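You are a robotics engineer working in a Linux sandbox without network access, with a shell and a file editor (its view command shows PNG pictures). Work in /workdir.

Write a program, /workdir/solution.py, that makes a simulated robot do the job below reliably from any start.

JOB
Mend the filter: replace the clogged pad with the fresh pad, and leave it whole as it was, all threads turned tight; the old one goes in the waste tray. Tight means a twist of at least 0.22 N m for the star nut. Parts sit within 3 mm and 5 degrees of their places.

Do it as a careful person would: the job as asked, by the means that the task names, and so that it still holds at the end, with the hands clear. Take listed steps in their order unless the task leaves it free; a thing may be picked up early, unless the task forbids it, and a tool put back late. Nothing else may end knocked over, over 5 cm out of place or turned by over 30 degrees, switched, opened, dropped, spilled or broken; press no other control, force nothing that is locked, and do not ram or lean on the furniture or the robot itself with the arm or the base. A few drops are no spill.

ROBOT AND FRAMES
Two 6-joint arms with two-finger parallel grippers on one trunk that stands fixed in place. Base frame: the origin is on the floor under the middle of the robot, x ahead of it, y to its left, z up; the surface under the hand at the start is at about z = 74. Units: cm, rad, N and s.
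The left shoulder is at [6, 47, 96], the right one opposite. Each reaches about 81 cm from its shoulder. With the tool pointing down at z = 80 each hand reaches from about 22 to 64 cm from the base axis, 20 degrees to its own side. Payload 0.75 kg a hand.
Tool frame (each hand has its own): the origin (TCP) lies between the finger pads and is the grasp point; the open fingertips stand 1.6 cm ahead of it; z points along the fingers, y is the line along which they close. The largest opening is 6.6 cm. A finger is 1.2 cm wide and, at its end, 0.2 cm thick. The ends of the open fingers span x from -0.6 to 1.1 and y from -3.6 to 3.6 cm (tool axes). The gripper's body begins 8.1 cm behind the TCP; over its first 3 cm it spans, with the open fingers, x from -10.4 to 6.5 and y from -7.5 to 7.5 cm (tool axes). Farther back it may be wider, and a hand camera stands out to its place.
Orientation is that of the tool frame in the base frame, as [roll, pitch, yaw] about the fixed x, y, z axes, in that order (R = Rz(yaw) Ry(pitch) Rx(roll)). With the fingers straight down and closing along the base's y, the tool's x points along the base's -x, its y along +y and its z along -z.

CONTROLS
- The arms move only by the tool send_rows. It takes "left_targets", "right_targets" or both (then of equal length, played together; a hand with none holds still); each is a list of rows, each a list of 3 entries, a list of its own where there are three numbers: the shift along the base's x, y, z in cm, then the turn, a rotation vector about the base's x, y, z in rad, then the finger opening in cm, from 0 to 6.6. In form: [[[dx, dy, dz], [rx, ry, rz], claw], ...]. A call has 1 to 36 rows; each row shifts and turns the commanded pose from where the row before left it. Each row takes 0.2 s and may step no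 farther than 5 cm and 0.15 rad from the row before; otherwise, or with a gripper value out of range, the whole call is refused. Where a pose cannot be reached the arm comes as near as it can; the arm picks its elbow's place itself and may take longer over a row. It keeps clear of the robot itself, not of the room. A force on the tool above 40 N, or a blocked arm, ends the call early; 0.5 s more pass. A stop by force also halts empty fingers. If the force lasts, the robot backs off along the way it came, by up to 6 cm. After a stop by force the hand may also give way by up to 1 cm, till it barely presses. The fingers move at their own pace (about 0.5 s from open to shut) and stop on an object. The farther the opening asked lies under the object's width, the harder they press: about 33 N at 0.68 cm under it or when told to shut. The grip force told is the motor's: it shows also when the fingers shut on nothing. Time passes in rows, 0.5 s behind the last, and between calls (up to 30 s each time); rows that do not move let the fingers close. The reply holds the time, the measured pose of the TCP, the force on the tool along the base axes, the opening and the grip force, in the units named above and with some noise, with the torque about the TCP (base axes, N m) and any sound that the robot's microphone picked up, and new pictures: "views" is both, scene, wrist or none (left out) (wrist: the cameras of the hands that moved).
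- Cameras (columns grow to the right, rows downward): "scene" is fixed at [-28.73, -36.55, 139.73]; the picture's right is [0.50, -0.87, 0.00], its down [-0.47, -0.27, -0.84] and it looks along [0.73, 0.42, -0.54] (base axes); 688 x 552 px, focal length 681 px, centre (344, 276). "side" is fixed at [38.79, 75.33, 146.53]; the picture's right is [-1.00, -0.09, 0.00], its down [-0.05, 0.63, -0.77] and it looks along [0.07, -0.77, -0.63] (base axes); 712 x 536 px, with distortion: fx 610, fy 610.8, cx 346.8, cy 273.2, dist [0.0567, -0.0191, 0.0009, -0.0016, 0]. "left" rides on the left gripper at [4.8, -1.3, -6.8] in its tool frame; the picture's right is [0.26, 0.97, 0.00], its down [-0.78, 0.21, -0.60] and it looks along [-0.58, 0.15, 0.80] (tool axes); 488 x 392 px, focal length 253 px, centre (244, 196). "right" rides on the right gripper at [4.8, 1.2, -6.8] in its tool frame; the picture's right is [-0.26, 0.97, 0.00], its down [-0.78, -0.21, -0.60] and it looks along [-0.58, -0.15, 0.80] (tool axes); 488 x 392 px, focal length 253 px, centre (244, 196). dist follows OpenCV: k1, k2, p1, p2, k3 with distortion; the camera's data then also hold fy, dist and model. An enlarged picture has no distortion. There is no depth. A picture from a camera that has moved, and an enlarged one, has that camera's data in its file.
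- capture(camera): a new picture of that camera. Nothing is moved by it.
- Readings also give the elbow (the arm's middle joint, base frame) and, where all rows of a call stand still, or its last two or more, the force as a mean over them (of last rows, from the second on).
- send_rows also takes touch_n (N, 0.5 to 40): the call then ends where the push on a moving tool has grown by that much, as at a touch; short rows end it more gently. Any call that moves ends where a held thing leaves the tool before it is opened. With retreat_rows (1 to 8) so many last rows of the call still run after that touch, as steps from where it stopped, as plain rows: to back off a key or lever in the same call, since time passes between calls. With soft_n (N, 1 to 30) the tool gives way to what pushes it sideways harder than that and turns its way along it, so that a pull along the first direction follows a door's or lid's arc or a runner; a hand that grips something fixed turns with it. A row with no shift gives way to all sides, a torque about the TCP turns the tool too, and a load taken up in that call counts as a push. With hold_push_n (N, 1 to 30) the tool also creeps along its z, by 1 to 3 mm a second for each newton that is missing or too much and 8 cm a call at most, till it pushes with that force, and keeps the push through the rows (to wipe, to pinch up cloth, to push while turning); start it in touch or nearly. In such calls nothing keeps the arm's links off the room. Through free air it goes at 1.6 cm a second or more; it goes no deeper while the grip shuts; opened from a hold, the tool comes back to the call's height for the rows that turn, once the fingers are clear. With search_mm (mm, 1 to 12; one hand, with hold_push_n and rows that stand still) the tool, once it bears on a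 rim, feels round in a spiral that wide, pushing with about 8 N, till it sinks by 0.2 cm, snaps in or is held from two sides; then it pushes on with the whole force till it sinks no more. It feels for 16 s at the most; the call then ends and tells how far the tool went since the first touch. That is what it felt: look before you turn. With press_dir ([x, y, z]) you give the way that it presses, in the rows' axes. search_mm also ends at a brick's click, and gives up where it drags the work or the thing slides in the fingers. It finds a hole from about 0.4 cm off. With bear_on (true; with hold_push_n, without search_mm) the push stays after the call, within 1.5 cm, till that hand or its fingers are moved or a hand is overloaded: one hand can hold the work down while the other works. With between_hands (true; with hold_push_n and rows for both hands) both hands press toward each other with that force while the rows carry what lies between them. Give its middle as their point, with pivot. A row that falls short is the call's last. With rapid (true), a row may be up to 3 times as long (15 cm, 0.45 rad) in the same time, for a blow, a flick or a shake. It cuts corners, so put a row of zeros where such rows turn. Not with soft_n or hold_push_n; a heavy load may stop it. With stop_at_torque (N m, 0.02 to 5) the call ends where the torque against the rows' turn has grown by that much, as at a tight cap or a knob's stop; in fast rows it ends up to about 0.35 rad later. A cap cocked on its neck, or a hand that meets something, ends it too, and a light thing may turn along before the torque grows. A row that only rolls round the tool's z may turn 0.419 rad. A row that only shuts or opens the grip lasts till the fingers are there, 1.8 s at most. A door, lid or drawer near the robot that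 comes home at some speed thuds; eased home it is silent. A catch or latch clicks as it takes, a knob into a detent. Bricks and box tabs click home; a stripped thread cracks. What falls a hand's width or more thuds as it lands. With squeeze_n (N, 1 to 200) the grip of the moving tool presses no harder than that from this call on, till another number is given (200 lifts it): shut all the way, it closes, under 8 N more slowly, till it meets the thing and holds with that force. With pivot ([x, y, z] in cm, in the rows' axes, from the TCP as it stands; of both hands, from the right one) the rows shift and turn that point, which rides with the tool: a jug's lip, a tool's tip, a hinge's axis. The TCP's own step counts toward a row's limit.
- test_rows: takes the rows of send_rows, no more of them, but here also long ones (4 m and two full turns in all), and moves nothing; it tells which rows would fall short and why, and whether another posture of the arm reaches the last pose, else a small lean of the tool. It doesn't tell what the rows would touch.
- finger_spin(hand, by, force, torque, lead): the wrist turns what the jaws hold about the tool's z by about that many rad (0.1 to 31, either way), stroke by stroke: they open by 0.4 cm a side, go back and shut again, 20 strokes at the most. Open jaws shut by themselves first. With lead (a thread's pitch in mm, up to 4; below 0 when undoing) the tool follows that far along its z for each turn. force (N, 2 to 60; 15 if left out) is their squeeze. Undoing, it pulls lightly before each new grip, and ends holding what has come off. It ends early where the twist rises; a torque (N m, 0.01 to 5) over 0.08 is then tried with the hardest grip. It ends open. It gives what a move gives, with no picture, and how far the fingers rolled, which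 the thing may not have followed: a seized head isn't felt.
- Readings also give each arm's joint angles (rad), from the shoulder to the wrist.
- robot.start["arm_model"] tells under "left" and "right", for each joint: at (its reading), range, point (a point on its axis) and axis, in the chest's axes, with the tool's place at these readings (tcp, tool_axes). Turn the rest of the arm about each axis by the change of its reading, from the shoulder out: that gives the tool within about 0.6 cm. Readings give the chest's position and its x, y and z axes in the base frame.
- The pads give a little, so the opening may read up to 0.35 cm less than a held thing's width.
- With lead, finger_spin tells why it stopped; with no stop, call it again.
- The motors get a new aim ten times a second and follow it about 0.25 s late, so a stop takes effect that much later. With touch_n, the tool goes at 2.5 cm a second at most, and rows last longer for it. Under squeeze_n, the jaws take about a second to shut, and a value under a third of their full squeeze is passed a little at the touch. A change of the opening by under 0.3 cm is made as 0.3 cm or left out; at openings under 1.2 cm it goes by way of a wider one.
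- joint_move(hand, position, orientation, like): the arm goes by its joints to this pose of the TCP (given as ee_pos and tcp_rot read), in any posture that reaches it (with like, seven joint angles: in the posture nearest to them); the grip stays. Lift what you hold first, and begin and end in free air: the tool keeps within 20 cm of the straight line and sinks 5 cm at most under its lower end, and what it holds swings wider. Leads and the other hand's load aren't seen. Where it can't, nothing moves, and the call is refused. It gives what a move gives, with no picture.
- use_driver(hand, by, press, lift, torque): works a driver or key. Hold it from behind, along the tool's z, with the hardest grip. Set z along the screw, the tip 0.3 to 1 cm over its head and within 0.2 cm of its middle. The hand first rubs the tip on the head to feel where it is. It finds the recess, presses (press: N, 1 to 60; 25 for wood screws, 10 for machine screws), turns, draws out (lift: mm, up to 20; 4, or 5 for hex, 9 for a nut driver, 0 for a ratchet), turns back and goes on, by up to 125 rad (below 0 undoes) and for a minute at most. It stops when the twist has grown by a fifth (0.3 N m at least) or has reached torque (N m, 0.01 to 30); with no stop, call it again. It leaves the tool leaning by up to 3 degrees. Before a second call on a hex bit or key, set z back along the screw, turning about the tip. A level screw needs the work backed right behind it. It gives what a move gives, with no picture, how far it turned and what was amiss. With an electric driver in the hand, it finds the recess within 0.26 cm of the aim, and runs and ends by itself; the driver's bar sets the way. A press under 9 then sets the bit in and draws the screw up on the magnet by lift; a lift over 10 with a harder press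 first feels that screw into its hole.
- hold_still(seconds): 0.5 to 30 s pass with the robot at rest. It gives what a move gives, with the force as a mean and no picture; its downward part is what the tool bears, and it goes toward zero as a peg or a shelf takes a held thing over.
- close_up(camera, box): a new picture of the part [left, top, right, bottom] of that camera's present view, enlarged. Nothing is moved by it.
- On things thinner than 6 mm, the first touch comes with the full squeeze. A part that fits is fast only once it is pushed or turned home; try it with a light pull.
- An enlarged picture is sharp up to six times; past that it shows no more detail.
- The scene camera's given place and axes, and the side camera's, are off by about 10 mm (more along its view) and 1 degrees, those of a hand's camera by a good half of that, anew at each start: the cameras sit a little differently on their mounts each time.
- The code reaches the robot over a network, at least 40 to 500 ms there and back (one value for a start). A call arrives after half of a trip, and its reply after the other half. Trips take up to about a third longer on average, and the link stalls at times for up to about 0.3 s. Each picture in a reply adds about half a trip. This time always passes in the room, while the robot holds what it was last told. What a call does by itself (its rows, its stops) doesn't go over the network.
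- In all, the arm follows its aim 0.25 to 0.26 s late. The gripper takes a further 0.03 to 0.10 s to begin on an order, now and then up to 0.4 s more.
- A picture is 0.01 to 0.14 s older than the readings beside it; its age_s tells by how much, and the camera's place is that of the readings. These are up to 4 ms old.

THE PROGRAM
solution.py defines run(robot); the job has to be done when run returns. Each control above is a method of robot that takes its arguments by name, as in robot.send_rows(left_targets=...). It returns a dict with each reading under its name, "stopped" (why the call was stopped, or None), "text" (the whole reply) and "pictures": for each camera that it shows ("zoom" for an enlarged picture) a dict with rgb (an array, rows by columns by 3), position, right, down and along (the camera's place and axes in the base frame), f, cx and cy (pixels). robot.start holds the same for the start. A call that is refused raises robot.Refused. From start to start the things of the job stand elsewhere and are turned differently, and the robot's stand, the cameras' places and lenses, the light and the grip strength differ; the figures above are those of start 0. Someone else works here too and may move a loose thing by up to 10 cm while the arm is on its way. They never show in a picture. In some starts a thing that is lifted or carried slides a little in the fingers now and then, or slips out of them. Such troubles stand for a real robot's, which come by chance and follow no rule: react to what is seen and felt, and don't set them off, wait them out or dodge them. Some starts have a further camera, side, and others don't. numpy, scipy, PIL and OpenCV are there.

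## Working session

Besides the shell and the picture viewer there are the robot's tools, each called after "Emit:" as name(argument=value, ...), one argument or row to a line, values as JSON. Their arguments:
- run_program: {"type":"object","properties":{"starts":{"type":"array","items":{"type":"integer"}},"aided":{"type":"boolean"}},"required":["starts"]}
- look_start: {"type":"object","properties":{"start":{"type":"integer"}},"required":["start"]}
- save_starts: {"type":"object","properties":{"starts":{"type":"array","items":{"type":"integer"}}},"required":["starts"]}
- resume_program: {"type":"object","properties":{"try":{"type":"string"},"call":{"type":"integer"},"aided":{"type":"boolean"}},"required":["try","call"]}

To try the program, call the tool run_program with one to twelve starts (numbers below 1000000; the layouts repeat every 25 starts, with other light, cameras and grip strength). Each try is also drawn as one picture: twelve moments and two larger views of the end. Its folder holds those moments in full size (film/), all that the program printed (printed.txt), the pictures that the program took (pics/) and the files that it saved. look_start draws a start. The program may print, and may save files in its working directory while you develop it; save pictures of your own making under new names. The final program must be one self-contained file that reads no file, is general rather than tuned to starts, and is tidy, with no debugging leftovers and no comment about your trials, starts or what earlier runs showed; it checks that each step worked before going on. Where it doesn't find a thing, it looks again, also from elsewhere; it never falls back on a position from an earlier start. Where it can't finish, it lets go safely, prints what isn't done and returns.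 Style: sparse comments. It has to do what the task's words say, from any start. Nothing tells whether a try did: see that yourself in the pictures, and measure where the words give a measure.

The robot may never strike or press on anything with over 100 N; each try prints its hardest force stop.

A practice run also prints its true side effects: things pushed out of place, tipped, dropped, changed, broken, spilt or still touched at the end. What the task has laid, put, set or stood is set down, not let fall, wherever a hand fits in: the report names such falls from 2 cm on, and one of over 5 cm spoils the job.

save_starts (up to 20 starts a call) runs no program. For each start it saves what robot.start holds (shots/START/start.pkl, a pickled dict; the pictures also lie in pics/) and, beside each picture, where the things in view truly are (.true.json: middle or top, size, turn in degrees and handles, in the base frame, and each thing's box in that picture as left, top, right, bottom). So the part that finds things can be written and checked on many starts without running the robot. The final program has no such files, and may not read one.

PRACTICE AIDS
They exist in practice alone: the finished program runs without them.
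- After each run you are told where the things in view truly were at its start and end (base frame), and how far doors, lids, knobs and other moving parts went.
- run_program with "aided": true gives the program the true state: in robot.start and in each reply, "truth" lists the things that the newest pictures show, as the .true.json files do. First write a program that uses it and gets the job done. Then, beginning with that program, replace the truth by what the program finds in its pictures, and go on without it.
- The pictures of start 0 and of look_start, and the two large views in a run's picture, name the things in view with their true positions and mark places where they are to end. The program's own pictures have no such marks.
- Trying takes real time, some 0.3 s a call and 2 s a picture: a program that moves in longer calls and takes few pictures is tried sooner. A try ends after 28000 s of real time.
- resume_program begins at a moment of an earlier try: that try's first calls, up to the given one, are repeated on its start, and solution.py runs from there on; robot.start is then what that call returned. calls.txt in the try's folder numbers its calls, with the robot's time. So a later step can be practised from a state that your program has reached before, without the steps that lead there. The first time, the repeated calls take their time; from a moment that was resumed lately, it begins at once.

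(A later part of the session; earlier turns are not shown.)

View /workdir/pics/m0.png

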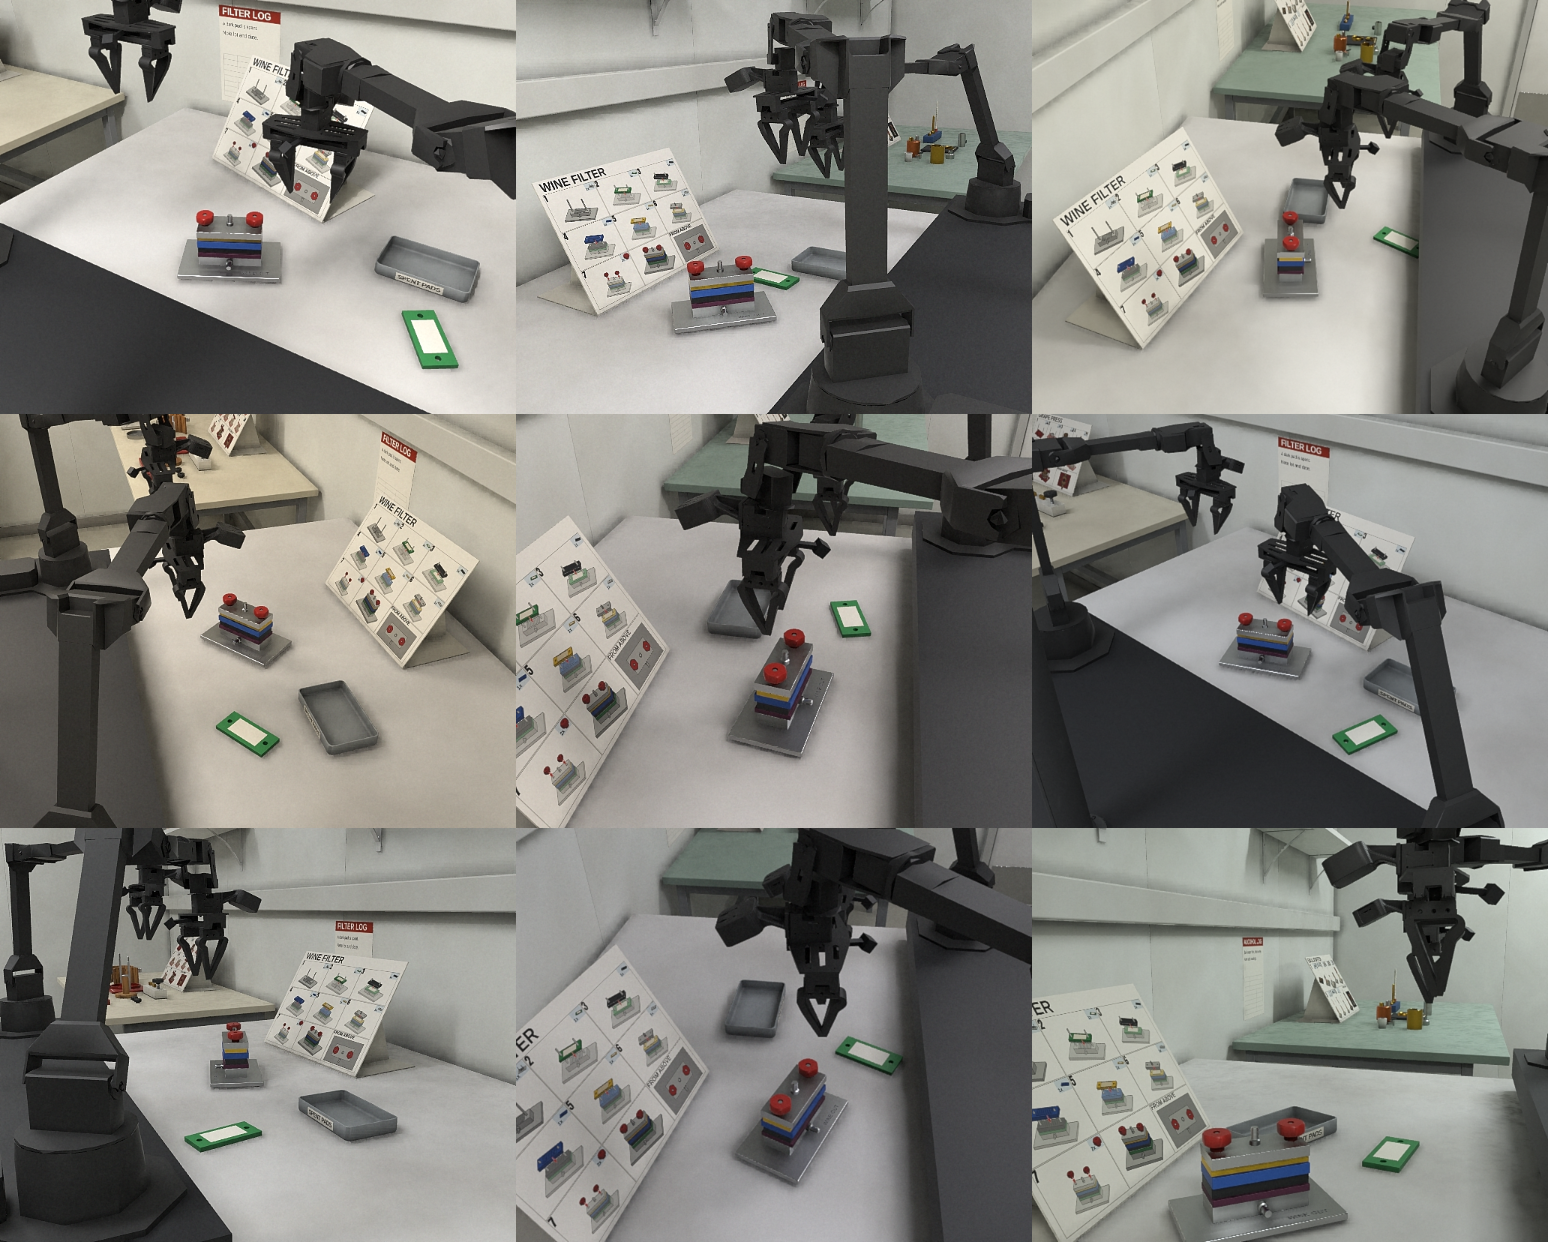

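View /workdir/pics/m1.png

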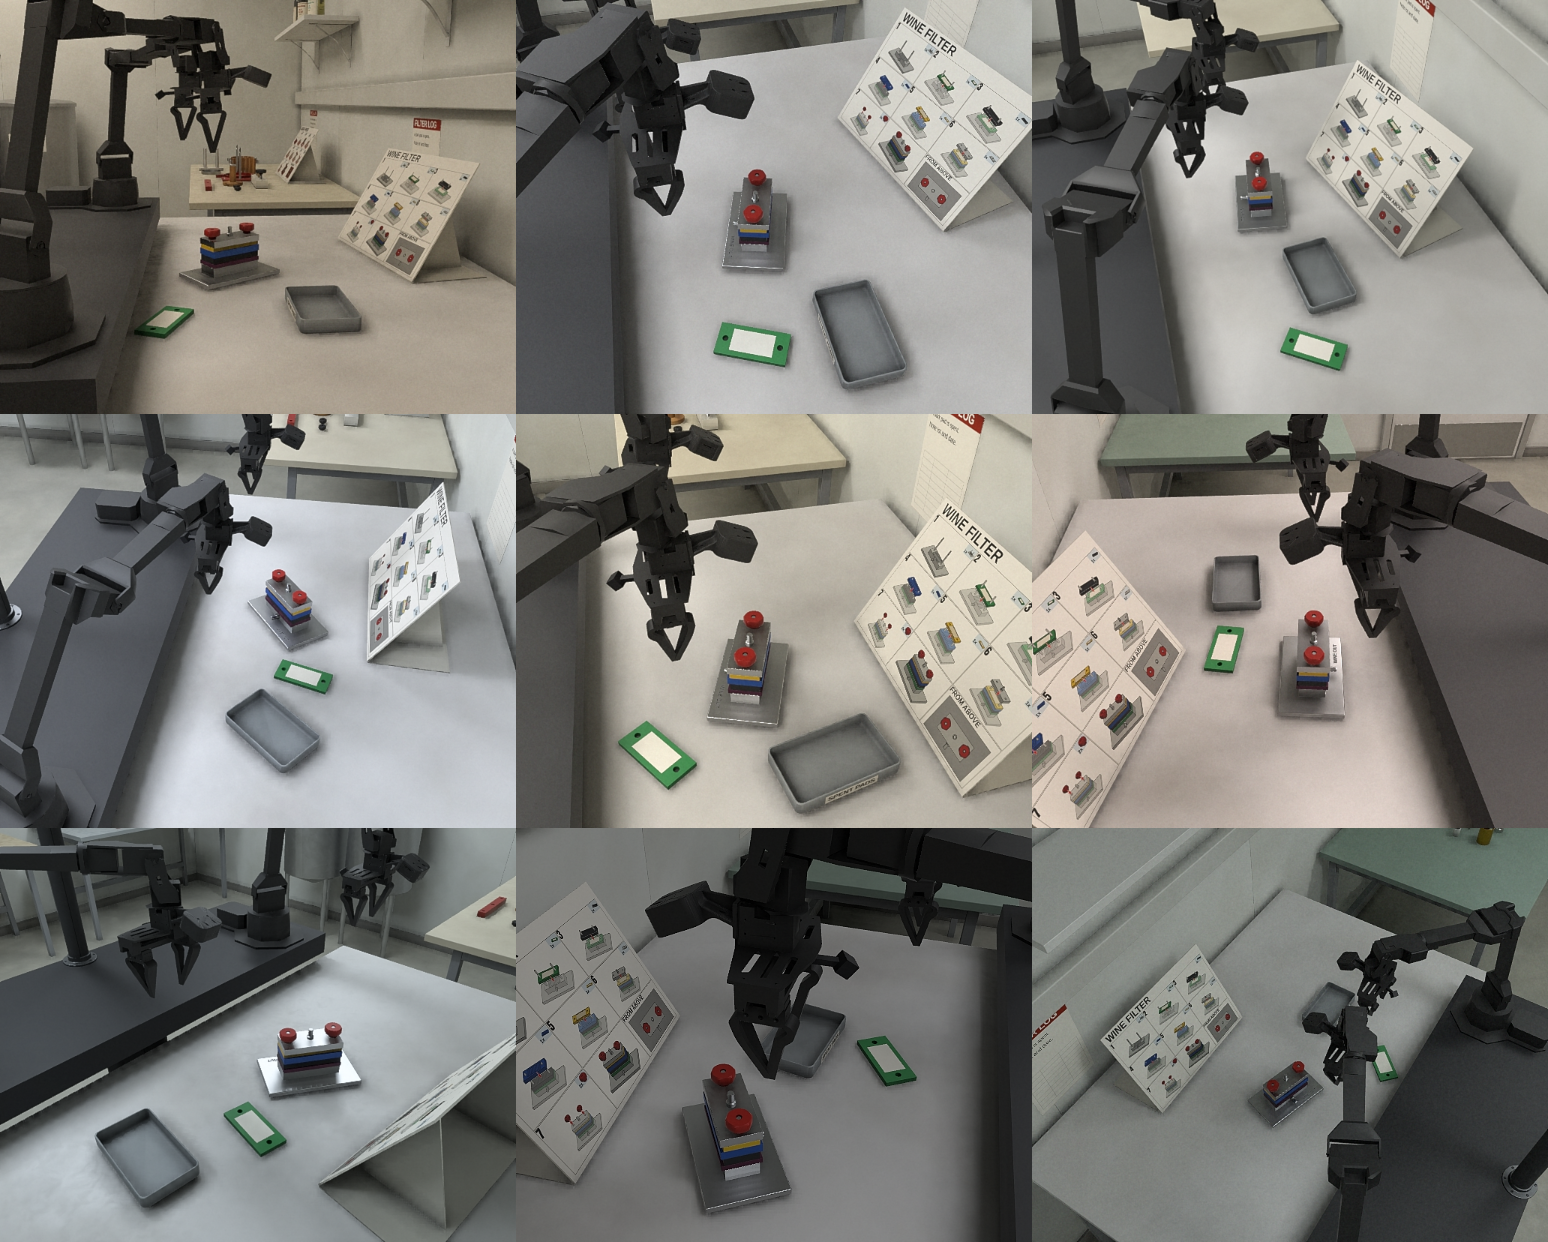

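View /workdir/pics/m2.png

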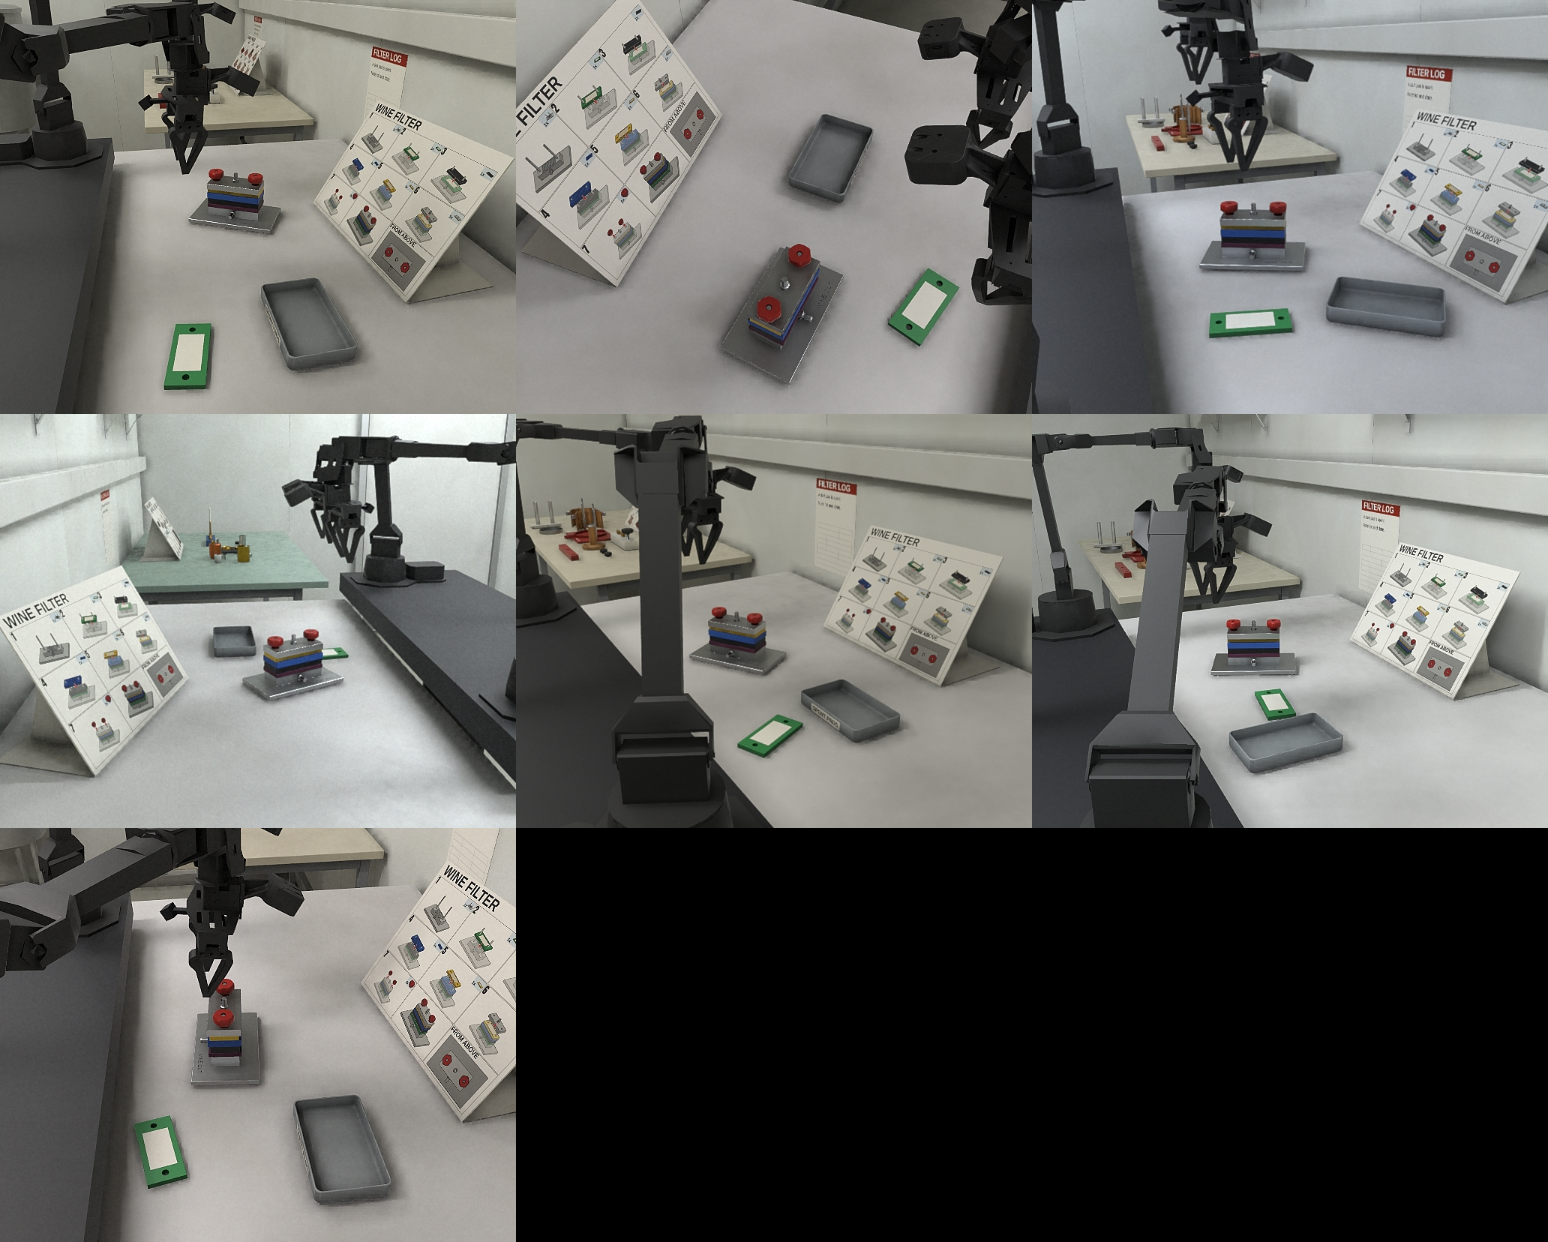

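```bash
cd /workdir; cat > solution.py <<'E'
import numpy as np, cv2
from scipy.spatial.transform import Rotation as Rot
def save(n,p):
    cv2.imwrite(n+'.png',p['rgb'][...,::-1])
def go(robot,hand,st,pos,R,gap=6.6):
    p0=np.array(st[hand+'_ee_pos']);R0=Rot.from_euler('xyz',st[hand+'_tcp_rot'])
    d=np.array(pos)-p0; rv=(R*R0.inv()).as_rotvec()
    n=int(max(np.linalg.norm(d)/3,np.linalg.norm(rv)/0.12))+1
    rows=[[list(d/n),list(rv/n),gap]]*n
    r=robot.send_rows(**{hand+'_targets':rows},views='wrist')
    print(r['text'])
    return r
def down(yaw): return Rot.from_euler('xyz',[np.pi,0,np.pi+np.radians(yaw)])
def run(robot):
    st=robot.start
    print([k for k in dir(robot) if not k.startswith('_')])
    print(st['truth'])
    r=robot.close_up(camera='scene',box=[330,180,690,530]);print(r['text'],r['pictures']['zoom'].keys())
    r=robot.close_up(camera='side',box=[200,150,500,450])
    r=go(robot,'left',st,[46.3,3.4,96],down(-21))
    print(r['truth'])
    r=robot.close_up(camera='left',box=[100,0,400,240])
    r=robot.close_up(camera='scene',box=[240,240,400,430])
    r=robot.close_up(camera='scene',box=[440,110,688,500])
    r=robot.close_up(camera='scene',box=[400,0,600,150])
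E
```

```text
(no output)
```

Emit:
run_program(
  starts=[13],
  aided=true,
)

```text
start 13: the program crashed; ended at 0 s after 1 calls; force stops 0; side effects: none; picture: runs/003_start13/film.png
truly, at the start (base frame, cm): filter foot middle [46.3, 3.4, 79.7], turned -111.0 degrees; fresh pad middle [28.4, -8.5, 74.4], turned 124.0 degrees; collector plate middle [46.3, 3.4, 79.1], turned -111.0 degrees; feed plate middle [46.3, 3.4, 80.5], turned -111.0 degrees; coarse pad middle [46.3, 3.4, 81.6], turned -111.0 degrees; head plate middle [46.3, 3.4, 83.9], turned -111.0 degrees; star nut middle [48.0, 7.8, 84.6], turned -111.0 degrees; star nut middle [44.6, -1.1, 84.6], turned -111.0 degrees; clogged pad middle [46.3, 3.4, 77.9], turned -111.0 degrees; scrap top [54.8, -17.2, 74.4], turned 11.0 degrees; waste tray middle [54.8, -17.2, 75.4], turned 11.0 degrees
truly, at the end (base frame, cm): filter foot middle [46.3, 3.4, 79.7], turned -111.0 degrees; fresh pad middle [28.4, -8.5, 74.4], turned 124.0 degrees; collector plate middle [46.3, 3.4, 79.1], turned -111.0 degrees; feed plate middle [46.3, 3.4, 80.5], turned -111.0 degrees; coarse pad middle [46.3, 3.4, 81.6], turned -111.0 degrees; head plate middle [46.3, 3.4, 83.9], turned -111.0 degrees; star nut middle [48.0, 7.8, 84.6], turned -111.0 degrees; star nut middle [44.6, -1.1, 84.6], turned -111.0 degrees; clogged pad middle [46.3, 3.4, 77.9], turned -111.0 degrees; scrap top [54.8, -17.2, 74.4], turned 11.0 degrees; waste tray middle [54.8, -17.2, 75.4], turned 11.0 degrees
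['Refused', 'start']
[{'name': 'filter foot', 'centre': [46.3, 3.4, 79.7], 'size': [20.0, 12.0, 11.5], 'yaw': -111.0, 'tilt': 0, 'foot_top_z': [74.0, 85.5]}, {'name': 'fresh pad', 'centre': [28.4, -8.5, 74.4], 'size': [12.4, 5.8, 0.9], 'yaw': 124.0, 'tilt': 0, 'foot_top_z': [74.0, 74.9]}, {'name': 'collector plate', 'centre': [46.3, 3.4, 79.1], 'size': [12.4, 5.0, 1.4], 'yaw': -111.0, 'tilt': 0, 'foot_top_z': [78.4, 79.8]}, {'name': 'feed plate', 'centre': [46.3, 3.4, 80.5], 'size': [12.4, 5.8, 1.4], 'yaw': -111.0, 'tilt': 0, 'foot_top_z': [79.8, 81.2]}, {'name': 'coarse pad', 'centre': [46.3, 3.4, 81.6], 'size': [12.4, 5.0, 0.9], 'yaw': -111.0, 'tilt': 0, 'foot_top_z': [81.2, 82.1]}, {'name': 'head plate', 'centre': [46.3, 3.4, 83.9], 'size': [12.4, 5.8, 3.6], 'yaw': -111.0, 'tilt': 0, 'foot_top_z': [82.1, 85.7]}, {'name': 'star nut', 'centre': [48.0, 7.8, 84.6], 'size': [3.6, 3.6, 2.2], 'yaw': -111.0, 'tilt': 0, 'foot_top_z': [83.5, 85.7]}, {'name': 'star nut', 'centre': [44.6, -1.1, 84.6], 'size': [3.6, 3.6, 2.2], 'yaw': -111.0, 'tilt': 0, 'foot_top_z': [83.5, 85.7]}, {'name': 'clogged pad', 'centre': [46.3, 3.4, 77.9], 'size': [12.4, 5.8, 0.9], 'yaw': -111.0, 'tilt': 0, 'foot_top_z': [77.5, 78.4]}, {'name': 'scrap', 'top': [54.8, -17.2, 74.4], 'size': [17.4, 10.4], 'yaw': 11.0}, {'name': 'waste tray', 'centre': [54.8, -17.2, 75.4], 'size': [18.0, 11.0, 2.8], 'yaw': 11.0, 'tilt': 0, 'foot_top_z': [74.0, 76.8]}]
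Traceback (most recent call last):
  File "solution.py", line 18, in run
    r=robot.close_up(camera='scene',box=[330,180,690,530]);print(r['text'],r['pictures']['zoom'].keys())
Refused: 690 is not a number from 0 to 688
```

```bash
cd /workdir; sed -i 's/690,530/688,530/; s/^    print(st\[.truth.\])//; s/^    print(r\[.truth.\])/    print(r["truth"][0])/' solution.py
```

```text
(no output)
```

Emit:
run_program(
  starts=[13],
  aided=true,
)

```text
start 13: the program ran to its end; ended at 4 s after 7 calls; force stops 0; side effects: none; picture: runs/004_start13/film.png
truly, at the start (base frame, cm): filter foot middle [46.3, 3.4, 79.7], turned -111.0 degrees; fresh pad middle [28.4, -8.5, 74.4], turned 124.0 degrees; collector plate middle [46.3, 3.4, 79.1], turned -111.0 degrees; feed plate middle [46.3, 3.4, 80.5], turned -111.0 degrees; coarse pad middle [46.3, 3.4, 81.6], turned -111.0 degrees; head plate middle [46.3, 3.4, 83.9], turned -111.0 degrees; star nut middle [48.0, 7.8, 84.6], turned -111.0 degrees; star nut middle [44.6, -1.1, 84.6], turned -111.0 degrees; clogged pad middle [46.3, 3.4, 77.9], turned -111.0 degrees; scrap top [54.8, -17.2, 74.4], turned 11.0 degrees; waste tray middle [54.8, -17.2, 75.4], turned 11.0 degrees
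truly, at the end (base frame, cm): filter foot middle [46.3, 3.4, 79.7], turned -111.0 degrees; fresh pad middle [28.4, -8.5, 74.4], turned 124.0 degrees; collector plate middle [46.3, 3.4, 79.1], turned -111.0 degrees; feed plate middle [46.3, 3.4, 80.5], turned -111.0 degrees; coarse pad middle [46.3, 3.4, 81.6], turned -111.0 degrees; head plate middle [46.3, 3.4, 83.9], turned -111.0 degrees; star nut middle [48.0, 7.8, 84.6], turned -111.0 degrees; star nut middle [44.6, -1.1, 84.6], turned -111.0 degrees; clogged pad middle [46.3, 3.4, 77.9], turned -111.0 degrees; scrap top [54.8, -17.2, 74.4], turned 11.0 degrees; waste tray middle [54.8, -17.2, 75.4], turned 11.0 degrees; filter leaflet middle [80.7, -6.1, 87.3], turned -89.0 degrees
['Refused', 'start']
1.58 times; it has an f, cx and cy of its own dict_keys(['position', 'right', 'down', 'along', 'f', 'cx', 'cy', 'age_s', 'rgb'])
time: 2.8
left_ee_pos: [43.96, 4.82, 96.99]
left_tcp_rot: [-3.136, -0.009, 2.827]
left_contact_force: [-3.4, 2.4, 1.1]
left_ft_torque: [0.01, -0.04, 0.09]
left_finger_gap: 6.6
left_grasp_force: 0.0
left_joint angles: [0.834, 0.99, 0.0, 0.258, 0.01, 1.897, 0.524]
left_elbow: [25.01, 26.0, 107.49]
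left hand out of reach, approached as far as the arm can: row 7 (row 7: the arm is stretched; short by 2.8 cm and 0.052 rad)
right_ee_pos: [33.48, -10.93, 100.59]
right_tcp_rot: [-3.126, -0.016, -3.136]
right_contact_force: [1.4, 3.0, 0.3]
right_ft_torque: [-0.09, -0.04, -0.06]
right_finger_gap: 6.6
right_grasp_force: 0.1
right_joint angles: [0.918, 0.349, 0.0, 1.276, 0.003, 1.539, 0.913]
right_elbow: [15.59, -34.39, 122.21]
left joints allow a turn about the tool's z of: [3.491, -2.443]
chest position: [-0.0, 0.01, 96.01]
chest axes: [[1.0, 0.0, 0.0], [0.0, 1.0, 0.0], [0.0, 0.0, 1.0]]
{'name': 'filter foot', 'centre': [46.3, 3.4, 79.7], 'size': [20.0, 12.0, 11.5], 'yaw': -111.0, 'tilt': 0, 'foot_top_z': [74.0, 85.5]}
```

```bash
cd /workdir; ls -R runs/004_start13; cat runs/004_start13/calls.txt; python3 - <<'E'
import cv2,glob,numpy as np
fs=sorted(glob.glob('runs/004_start13/pics/*zoom*.png'))
ims=[cv2.imread(f) for f in fs]
print([(f,i.shape) for f,i in zip(fs,ims)])
ims=[cv2.resize(i,None,fx=520/i.shape[0],fy=520/i.shape[0]) for i in ims]
a=np.hstack(ims[:3]);b=np.hstack(ims[3:])
w=max(a.shape[1],b.shape[1])
pad=lambda x:np.pad(x,((0,0),(0,w-x.shape[1]),(0,0)))
cv2.imwrite('pics/a.png',np.vstack([pad(a),pad(b)]))
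E
```

```text
runs/004_start13:
calls.txt
film
film.png
pics
printed.txt
solution.py

runs/004_start13/film:
00_0s.png
01_0s.png
02_0s.png
03_0s.png
04_0s.png
05_0s.png
06_4s.png
07_4s.png
08_4s.png
09_4s.png
10_4s.png
11_4s.png

runs/004_start13/pics:
000_left.json
000_left.png
000_right.json
000_right.png
000_scene.json
000_scene.png
000_side.json
000_side.png
001_zoom.json
001_zoom.png
002_zoom.json
002_zoom.png
003_left.json
003_left.png
004_zoom.json
004_zoom.png
005_zoom.json
005_zoom.png
006_zoom.json
006_zoom.png
007_zoom.json
007_zoom.png
1 0.1 s close_up
2 0.3 s close_up
3 2.8 s send_rows
4 3.0 s close_up
5 3.2 s close_up
6 3.4 s close_up
7 3.6 s close_up
[('runs/004_start13/pics/001_zoom.png', (552, 688, 3)), ('runs/004_start13/pics/002_zoom.png', (539, 712, 3)), ('runs/004_start13/pics/004_zoom.png', (392, 488, 3)), ('runs/004_start13/pics/005_zoom.png', (552, 688, 3)), ('runs/004_start13/pics/006_zoom.png', (552, 688, 3)), ('runs/004_start13/pics/007_zoom.png', (552, 688, 3))]
```

View /workdir/pics/a.png

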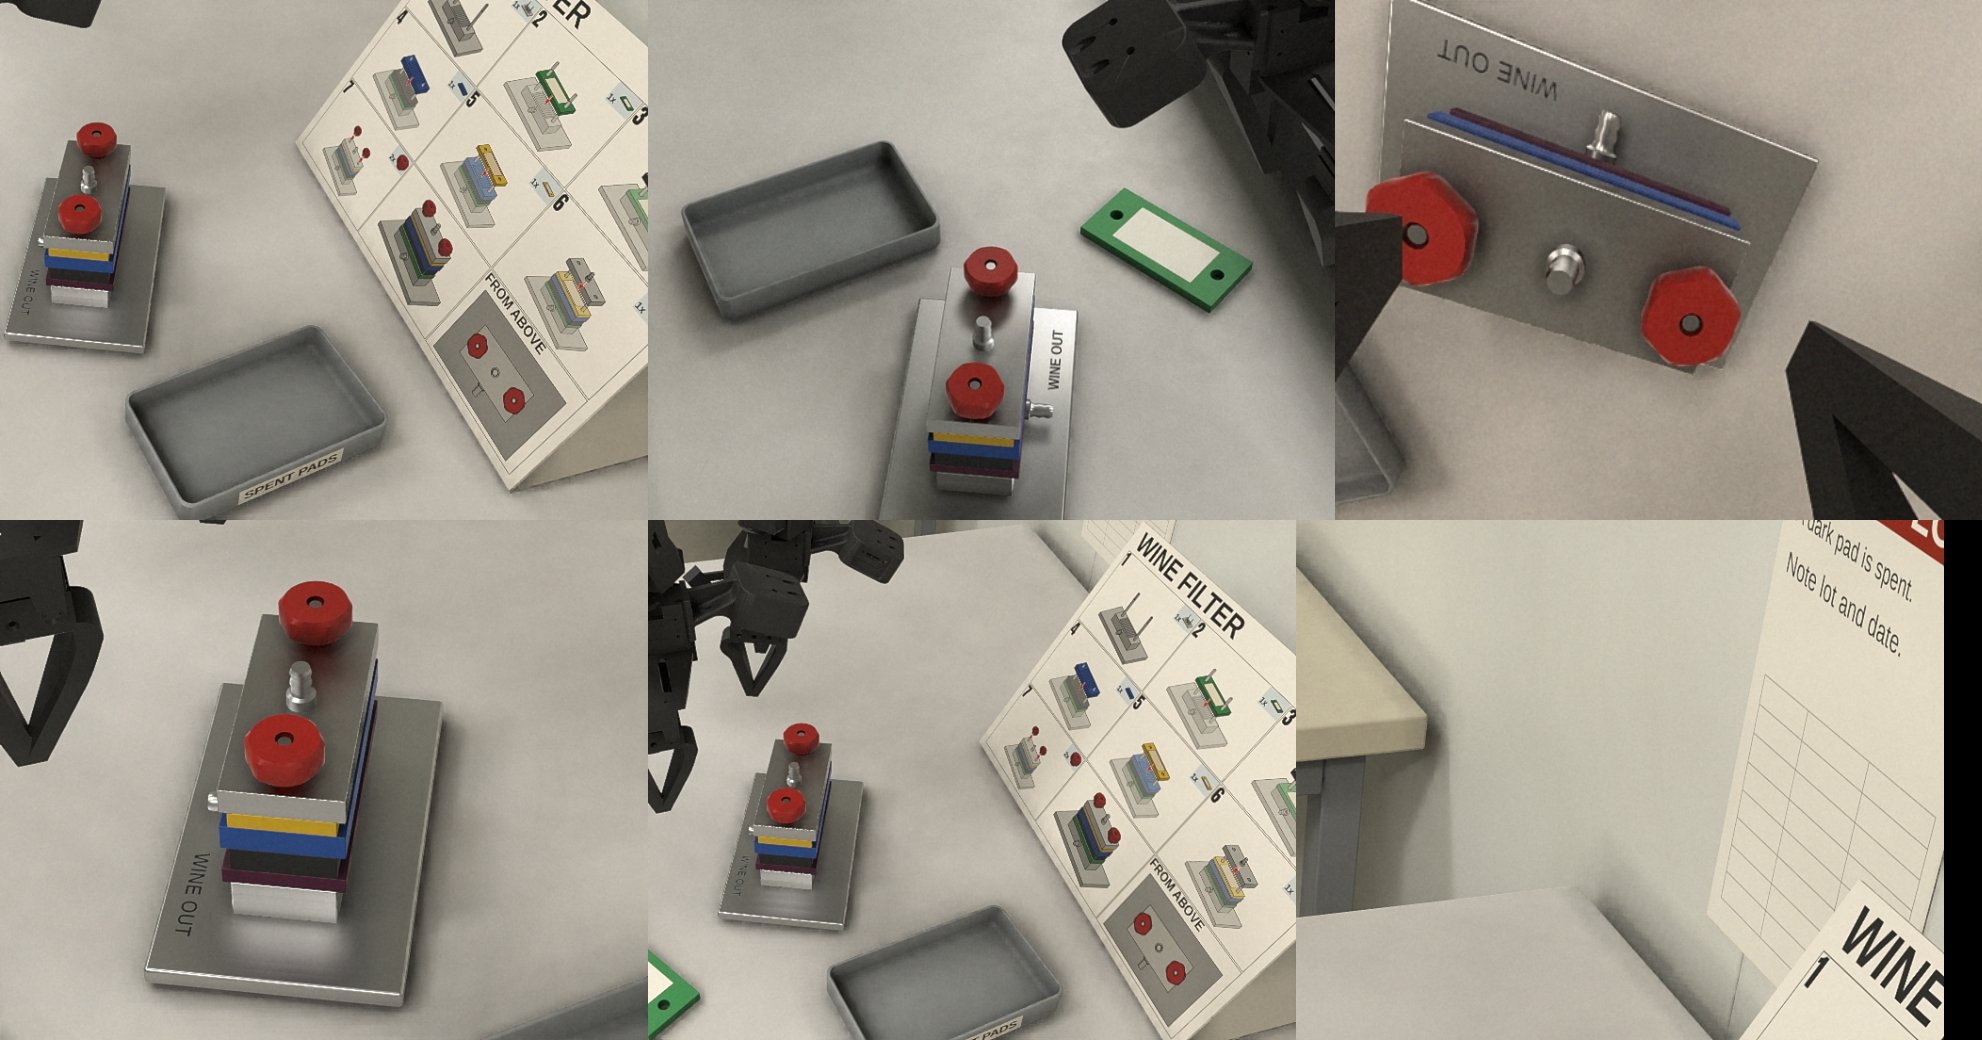

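```bash
cd /workdir; cat > truth.py <<'E'
import json,glob,numpy as np
def truth(s):
    T={}
    for f in glob.glob(f'/workdir/shots/{s%25}/pics/*.true.json'):
        for t in json.load(open(f))['things']:
            T[t['name']]=t
    return T
if __name__=='__main__':
  for s in range(25):
    T=truth(s);c=np.array(T['filter foot']['centre'][:2]);a=np.radians(T['filter foot']['yaw']);u=np.array([np.cos(a),np.sin(a)])
    L=np.array([6,47]);R=np.array([6,-47]);d=lambda p:'%.0f/%.0f'%(np.linalg.norm(p-L),np.linalg.norm(p-R))
    rad=(c-L)/np.linalg.norm(c-L)
    print(s,c,T['filter foot']['yaw'],'mid',d(c),'nuts',d(c-4.8*u),d(c+4.8*u),'cos %.2f'%(rad@u),'pad',d(np.array(T['fresh pad']['centre'][:2])),'tray',d(np.array(T['scrap']['top'][:2])))
E
python3 truth.py
cat > lib0.py <<'E'
import numpy as np, cv2, pickle
from scipy.spatial.transform import Rotation as Rot
np.set_printoptions(precision=2,suppress=True,linewidth=200)
def down(yaw): return Rot.from_euler('xyz',[np.pi,0,np.radians(yaw)])
class B:
    def __init__(s,robot):
        s.r=robot;s.st=robot.start;s.gap={h:s.st[h+'_finger_gap'] for h in('left','right')};s.log=[]
        for h in s.gap: s.gap[h]=min(6.6,s.gap[h])
    def pose(s,h): return np.array(s.st[h+'_ee_pos']),Rot.from_euler('xyz',s.st[h+'_tcp_rot'])
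    def show(s,h,tag=''):
        st=s.st
        ex=[l for l in st['text'].split('\n') if not l.startswith(('left_','right_','time','chest','left joints','right joints'))]
        print(tag,'t',st['time'],st[h+'_ee_pos'],np.degrees(st[h+'_tcp_rot']).round(1),'F',st[h+'_contact_force'],'T',st[h+'_ft_torque'],'gap',st[h+'_finger_gap'],st[h+'_grasp_force'],st['stopped'] or '',*ex)
    def rows(s,h,rows,tag='',**k):
        s.st=s.r.send_rows(**{h+'_targets':[[list(map(float,a)),list(map(float,b)),float(g)] for a,b,g in rows]},**k);s.gap[h]=rows[-1][2]
        if tag is not None: s.show(h,tag)
        return s.st
    def by(s,h,d,rv=(0,0,0),gap=None,v=2.5,w=0.12,tag='',**k):
        d=np.array(d,float);rv=np.array(rv,float);n=int(max(np.linalg.norm(d)/v,np.linalg.norm(rv)/w))+1
        return s.rows(h,[[d/n,rv/n,s.gap[h] if gap is None else gap]]*n,tag,**k)
    def go(s,h,pos,R,it=1,**k):
        for i in range(it):
            p0,R0=s.pose(h); s.by(h,np.array(pos)-p0,(R*R0.inv()).as_rotvec(),**k)
    def pic(s,cam,box=None,tag=''):
        r=s.r.capture(camera=cam) if box is None else s.r.close_up(camera=cam,box=box)
        p=r['pictures'][cam if box is None else 'zoom']
        s.log.append(dict(tag=tag,cam=cam,box=box,pic=p,st={k:v for k,v in s.st.items() if k!='pictures'},truth=r.get('truth')))
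        pickle.dump(s.log,open('log.pkl','wb'))
        return p
E
cat > solution.py <<'E'
import sys; sys.path.insert(0,'/workdir')
from lib0 import *
def run(robot):
    b=B(robot);h='left'
    b.by('right',[-3,-15,0])
    b.go(h,[39.9,10,92],down(118),it=3,tag='go')
    b.pic(h)
    for d in ([.2,0,0],)*4+([-.2,0,0],)*5+([0,.2,0],)*4+([0,-.2,0],)*4+([0,0,.2],)*4+([0,0,-.2],)*5:
        b.by(h,d,tag=str(d))
    b.pic(h)
    b.by(h,[0,0,0],gap=0);b.pic(h)
    b.by(h,[0,0,0],gap=3.3);b.pic(h)
    b.by(h,[0,0,0],gap=6.6)
    b.go(h,[39.9,10,96],down(180),it=2);b.pic(h)
    b.go(h,[39.9,10,96],down(-62),it=2);b.pic(h)
    b.go(h,[39.9,10,90],down(-62),it=2);b.pic(h)
E
```

```text
0 [39.9 10. ] -62.0 mid 50/66 nuts 46/69 55/64 cos 0.97 pad 84/38 tray 88/56
1 [47.8 15.2] -138.0 mid 53/75 nuts 54/80 52/70 cos -0.19 pad 66/60 tray 70/44
2 [46.4 10.3] -78.0 mid 55/70 nuts 51/73 59/67 cos 0.81 pad 54/45 tray 76/51
3 [46.5 17.5] -54.0 mid 50/76 nuts 46/78 55/75 cos 0.95 pad 68/46 tray 80/60
4 [38.3  6.8] -97.0 mid 52/63 nuts 48/67 55/58 cos 0.70 pad 73/35 tray 81/53
5 [40.8 18.2] -66.0 mid 45/74 nuts 41/77 50/71 cos 0.90 pad 68/42 tray 77/56
6 [49.6 16.3] -110.0 mid 53/77 nuts 52/82 55/72 cos 0.26 pad 70/40 tray 84/58
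7 [39.4 13.2] -111.0 mid 48/69 nuts 46/74 50/64 cos 0.41 pad 59/44 tray 81/53
8 [52.5 13.9] -141.0 mid 57/77 nuts 59/81 56/72 cos -0.27 pad 67/49 tray 80/62
9 [36.6  5.8] -148.0 mid 51/61 nuts 52/65 51/57 cos -0.08 pad 71/31 tray 81/53
10 [45.2  2.1] -107.0 mid 60/63 nuts 57/67 62/58 cos 0.53 pad 77/41 tray 88/56
11 [45.3 11.2] -101.0 mid 53/70 nuts 51/75 56/66 cos 0.52 pad 89/41 tray 78/55
12 [43.5 19.2] -53.0 mid 47/76 nuts 42/78 51/74 cos 0.96 pad 64/63 tray 74/48
13 [46.3  3.4] -111.0 mid 59/65 nuts 57/69 62/60 cos 0.44 pad 60/45 tray 81/57
14 [37.6 -0.8] -97.0 mid 57/56 nuts 54/60 61/52 cos 0.76 pad 74/61 tray 90/49
15 [47.9 12.3] -125.0 mid 54/73 nuts 54/77 55/68 cos 0.08 pad 70/59 tray 81/41
16 [54.9 25.9] -56.0 mid 53/88 nuts 49/90 57/86 cos 0.84 pad 58/54 tray 68/64
17 [46.4  5.7] -107.0 mid 58/66 nuts 56/71 60/62 cos 0.48 pad 70/34 tray 90/49
18 [48. 20.] -28.0 mid 50/79 nuts 45/79 55/80 cos 1.00 pad 75/36 tray 81/53
19 [52.7 17.5] -94.0 mid 55/80 nuts 53/84 58/76 cos 0.47 pad 48/61 tray 80/60
20 [41.5 10.4] -23.0 mid 51/67 nuts 47/67 55/68 cos 0.92 pad 66/44 tray 81/58
21 [44.6 11.7] -155.0 mid 52/70 nuts 54/74 51/66 cos -0.38 pad 59/51 tray 80/60
22 [46.3 15.2] -58.0 mid 51/74 nuts 47/76 56/72 cos 0.94 pad 72/41 tray 81/53
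23 [45.9 26. ] -24.0 mid 45/83 nuts 40/83 50/84 cos 1.00 pad 56/62 tray 67/46
24 [37.2  6.5] -96.0 mid 51/62 nuts 48/66 55/58 cos 0.72 pad 66/36 tray 81/53
```

Emit:
run_program(
  starts=[0],
)

```text
start 0: the program ran to its end; ended at 46 s after 46 calls; force stops 0; side effects: none; picture: runs/005_start0/film.png
truly, at the start (base frame, cm): filter foot middle [39.9, 10.0, 79.7], turned -62.0 degrees; fresh pad middle [39.6, -30.1, 74.4], turned -148.0 degrees; collector plate middle [39.9, 10.0, 79.1], turned -62.0 degrees; feed plate middle [39.9, 10.0, 80.5], turned -62.0 degrees; coarse pad middle [39.9, 10.0, 81.6], turned -62.0 degrees; head plate middle [39.9, 10.0, 83.9], turned -62.0 degrees; star nut middle [37.7, 14.3, 84.6], turned -62.0 degrees; star nut middle [42.2, 5.8, 84.6], turned -62.0 degrees; clogged pad middle [39.9, 10.0, 77.9], turned -62.0 degrees; scrap top [57.0, -25.0, 74.4], turned -90.0 degrees; waste tray middle [57.0, -25.0, 75.4], turned -90.0 degrees
truly, at the end (base frame, cm): filter foot middle [39.9, 10.0, 79.7], turned -62.0 degrees; fresh pad middle [39.6, -30.1, 74.4], turned -148.0 degrees; collector plate middle [39.9, 10.0, 79.1], turned -62.0 degrees; feed plate middle [39.9, 10.0, 80.5], turned -62.0 degrees; coarse pad middle [39.9, 10.0, 81.6], turned -62.0 degrees; head plate middle [39.9, 10.0, 83.9], turned -62.0 degrees; star nut middle [37.7, 14.3, 84.6], turned -62.0 degrees; star nut middle [42.2, 5.8, 84.6], turned -62.0 degrees; clogged pad middle [39.9, 10.0, 77.9], turned -62.0 degrees; scrap top [57.0, -25.0, 74.4], turned -90.0 degrees; waste tray middle [57.0, -25.0, 75.4], turned -90.0 degrees; filter leaflet middle [78.0, 16.7, 87.3], turned -109.0 degrees
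6.59 0.1 
[0, -0.2, 0] t 19.5 [40.07, 10.57, 91.11] [-180.    -0.7  118.3] F [1.6, -2.2, -2.0] T [-0.08, -0.05, 0.06] gap 6.59 0.0 
[0, -0.2, 0] t 20.4 [40.08, 10.58, 91.22] [-180.    -0.7  118.3] F [-2.1, 3.8, -3.3] T [-0.1, -0.05, 0.0] gap 6.59 0.0 
[0, -0.2, 0] t 21.3 [40.17, 10.47, 91.43] [180.   -0.5 118.3] F [-3.8, 4.4, -2.6] T [-0.08, -0.03, -0.05] gap 6.59 0.1 
[0, -0.2, 0] t 22.1 [40.26, 10.28, 91.73] [179.8   0.  118.3] F [-5.2, 7.5, -1.4] T [-0.09, -0.04, -0.07] gap 6.59 0.2 
[0, 0, 0.2] t 23.0 [40.24, 10.28, 91.8] [179.9  -0.2 118.3] F [-5.4, 6.1, -1.4] T [-0.11, -0.03, -0.03] gap 6.59 0.1 
[0, 0, 0.2] t 24.0 [40.22, 10.27, 92.0] [179.9  -0.3 118.3] F [-4.2, 5.0, -1.3] T [-0.1, -0.04, -0.06] gap 6.59 0.2 
[0, 0, 0.2] t 24.9 [40.23, 10.26, 92.06] [179.9  -0.4 118.3] F [-3.2, 5.3, -1.6] T [-0.12, -0.05, -0.07] gap 6.59 0.1 
[0, 0, 0.2] t 25.8 [40.28, 10.21, 92.3] [179.9  -0.3 118.3] F [-4.0, 5.5, -2.4] T [-0.06, -0.04, -0.04] gap 6.59 0.1 
[0, 0, -0.2] t 26.6 [40.3, 10.18, 92.31] [179.9  -0.2 118.3] F [-1.5, 2.1, -0.5] T [0.06, 0.07, -0.05] gap 6.59 0.1 
[0, 0, -0.2] t 27.5 [40.35, 10.12, 92.3] [179.8   0.  118.3] F [-0.9, 2.4, 0.1] T [0.08, 0.09, -0.06] gap 6.59 0.1 
[0, 0, -0.2] t 28.4 [40.4, 10.02, 92.3] [179.7   0.3 118.3] F [0.9, -0.4, 1.7] T [0.05, 0.1, -0.05] gap 6.59 0.0 
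[0, 0, -0.2] t 29.3 [40.47, 9.96, 92.29] [179.7   0.6 118.3] F [1.6, -2.1, 2.2] T [0.03, 0.06, -0.05] gap 6.59 0.0 
[0, 0, -0.2] t 30.2 [40.45, 9.96, 92.15] [179.6   0.7 118.3] F [1.0, -1.5, 3.1] T [0.09, 0.09, -0.1] gap 6.59 0.0 
 t 31.9 [40.46, 10.02, 91.94] [179.6   0.4 118.3] F [2.0, -1.3, 1.8] T [0.1, 0.04, -0.04] gap 0.0 25.7 
 t 33.3 [40.42, 10.01, 91.91] [179.7   0.4 118.3] F [-1.7, 2.4, -0.2] T [-0.03, -0.09, -0.04] gap 3.31 0.0 
 t 34.6 [40.37, 10.01, 91.89] [179.8   0.3 118.3] F [-2.6, 2.6, 0.6] T [-0.03, -0.11, 0.0] gap 6.59 0.1 
 t 37.1 [39.9, 10.22, 94.66] [177.5  -0.8 179.7] F [-1.0, 0.9, -3.3] T [-0.08, -0.04, -0.1] gap 6.59 0.0 
 t 38.0 [39.84, 9.78, 96.07] [179.8   0.1 180. ] F [4.2, -3.6, -0.7] T [0.11, 0.06, -0.1] gap 6.59 0.0 
 t 42.6 [39.77, 10.04, 97.18] [-178.2    3.4  -62.2] F [-7.1, 8.4, -2.7] T [-0.06, -0.06, -0.08] gap 6.59 0.0 
 t 43.5 [39.9, 9.57, 95.25] [-179.9    1.   -61.4] F [9.0, -9.2, 1.2] T [0.07, 0.03, 0.07] gap 6.59 0.1 
 t 45.0 [39.69, 10.07, 90.41] [179.9  -0.7 -62. ] F [4.2, -7.1, -0.1] T [0.07, -0.02, 0.09] gap 6.59 0.0 
 t 45.9 [39.7, 10.13, 90.47] [-180.    -0.4  -62. ] F [-6.6, 7.2, -0.3] T [-0.07, -0.02, 0.05] gap 6.59 0.0
```

```bash
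cd /workdir; head -22 runs/005_start0/printed.txt; ls runs/005_start0; cat > mont.py <<'E'
import cv2,glob,numpy as np,sys
def mont(ims,cols=3,h=392,out='/workdir/pics/a.png'):
    ims=[cv2.resize(i,None,fx=h/i.shape[0],fy=h/i.shape[0],interpolation=cv2.INTER_AREA if h<i.shape[0] else cv2.INTER_CUBIC) for i in ims]
    rows=[np.hstack(ims[i:i+cols]) for i in range(0,len(ims),cols)]
    w=max(r.shape[1] for r in rows)
    cv2.imwrite(out,np.vstack([np.pad(r,((0,0),(0,w-r.shape[1]),(0,0))) for r in rows]))
if __name__=='__main__':
    fs=sys.argv[3:];ims=[]
    for f in fs:
        i=cv2.imread(f);cv2.putText(i,f.split('/')[-1][:-4],(5,18),0,0.55,(255,0,255),1);ims.append(i)
    mont(ims,int(sys.argv[1]),int(sys.argv[2]))
E
python3 mont.py 3 392 $(ls runs/005_start0/pics/*left.png | tail -n +3)
```

```text
 t 2.1 [31.01, -23.83, 100.81] [-179.3   -0.8 -179.8] F [5.1, 6.1, 2.0] T [0.01, 0.07, -0.04] gap 6.59 0.1 
go t 5.0 [39.11, 10.38, 91.76] [-178.9   -0.9  117.9] F [-6.9, 7.0, -0.5] T [0.09, 0.04, 0.08] gap 6.59 0.1 
go t 5.8 [39.96, 9.99, 91.95] [-179.7    0.3  117.8] F [-7.2, 6.4, -1.1] T [0.01, 0.1, -0.07] gap 6.59 0.1 
go t 6.8 [40.16, 10.02, 91.97] [180.   -0.1 117.8] F [-5.2, 5.4, -0.7] T [-0.03, 0.01, -0.07] gap 6.59 0.1 
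[0.2, 0, 0] t 8.0 [40.23, 9.99, 91.89] [179.9   0.  117.8] F [-6.2, 6.1, -1.5] T [0.02, 0.04, -0.05] gap 6.59 0.1 
[0.2, 0, 0] t 8.9 [40.37, 9.86, 91.91] [179.8   0.1 117.9] F [-6.9, 6.2, -2.0] T [-0.12, 0.0, 0.03] gap 6.59 0.0 
[0.2, 0, 0] t 9.8 [40.61, 9.9, 91.94] [179.8   0.1 118.1] F [-7.5, 7.3, -2.1] T [-0.08, -0.02, 0.05] gap 6.59 0.1 
[0.2, 0, 0] t 10.7 [40.71, 9.85, 91.87] [179.8   0.1 118.1] F [-6.8, 6.7, -1.2] T [-0.09, -0.04, 0.06] gap 6.59 0.1 
[-0.2, 0, 0] t 11.5 [40.76, 9.89, 91.87] [179.8   0.1 118.2] F [-4.3, 4.8, -0.8] T [-0.08, 0.0, 0.03] gap 6.59 0.0 
[-0.2, 0, 0] t 12.4 [40.77, 9.91, 91.82] [179.8   0.1 118.2] F [4.2, -3.7, 1.3] T [0.06, 0.1, 0.0] gap 6.59 0.1 
[-0.2, 0, 0] t 13.3 [40.71, 9.97, 91.62] [179.9  -0.1 118.2] F [5.4, -5.4, 0.2] T [0.03, 0.04, -0.02] gap 6.59 0.1 
[-0.2, 0, 0] t 14.2 [40.62, 10.06, 91.45] [179.9  -0.2 118.2] F [6.4, -6.1, 0.5] T [0.03, 0.04, -0.06] gap 6.59 0.1 
[-0.2, 0, 0] t 15.1 [40.5, 10.12, 91.25] [-180.    -0.5  118.3] F [7.1, -8.2, -0.1] T [0.06, 0.1, -0.09] gap 6.59 0.1 
[0, 0.2, 0] t 15.9 [40.36, 10.23, 91.1] [-180.    -0.7  118.3] F [8.5, -7.8, -0.1] T [0.04, 0.1, 0.01] gap 6.59 0.1 
[0, 0.2, 0] t 16.8 [40.31, 10.33, 91.04] [-180.    -0.6  118.3] F [7.5, -7.6, -0.3] T [0.08, 0.07, -0.01] gap 6.59 0.1 
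[0, 0.2, 0] t 17.7 [40.16, 10.47, 91.06] [-180.    -0.6  118.3] F [7.0, -8.2, 0.2] T [0.05, 0.07, 0.05] gap 6.59 0.1 
[0, 0.2, 0] t 18.6 [40.08, 10.55, 91.11] [-180.    -0.6  118.3] F [7.4, -8.6, -0.7] T [0.06, 0.08, 0.11] gap 6.59 0.1 
[0, -0.2, 0] t 19.5 [40.07, 10.57, 91.11] [-180.    -0.7  118.3] F [1.6, -2.2, -2.0] T [-0.08, -0.05, 0.06] gap 6.59 0.0 
[0, -0.2, 0] t 20.4 [40.08, 10.58, 91.22] [-180.    -0.7  118.3] F [-2.1, 3.8, -3.3] T [-0.1, -0.05, 0.0] gap 6.59 0.0 
[0, -0.2, 0] t 21.3 [40.17, 10.47, 91.43] [180.   -0.5 118.3] F [-3.8, 4.4, -2.6] T [-0.08, -0.03, -0.05] gap 6.59 0.1 
[0, -0.2, 0] t 22.1 [40.26, 10.28, 91.73] [179.8   0.  118.3] F [-5.2, 7.5, -1.4] T [-0.09, -0.04, -0.07] gap 6.59 0.2 
[0, 0, 0.2] t 23.0 [40.24, 10.28, 91.8] [179.9  -0.2 118.3] F [-5.4, 6.1, -1.4] T [-0.11, -0.03, -0.03] gap 6.59 0.1 
calls.txt
film
film.png
log.pkl
pics
printed.txt
solution.py
```

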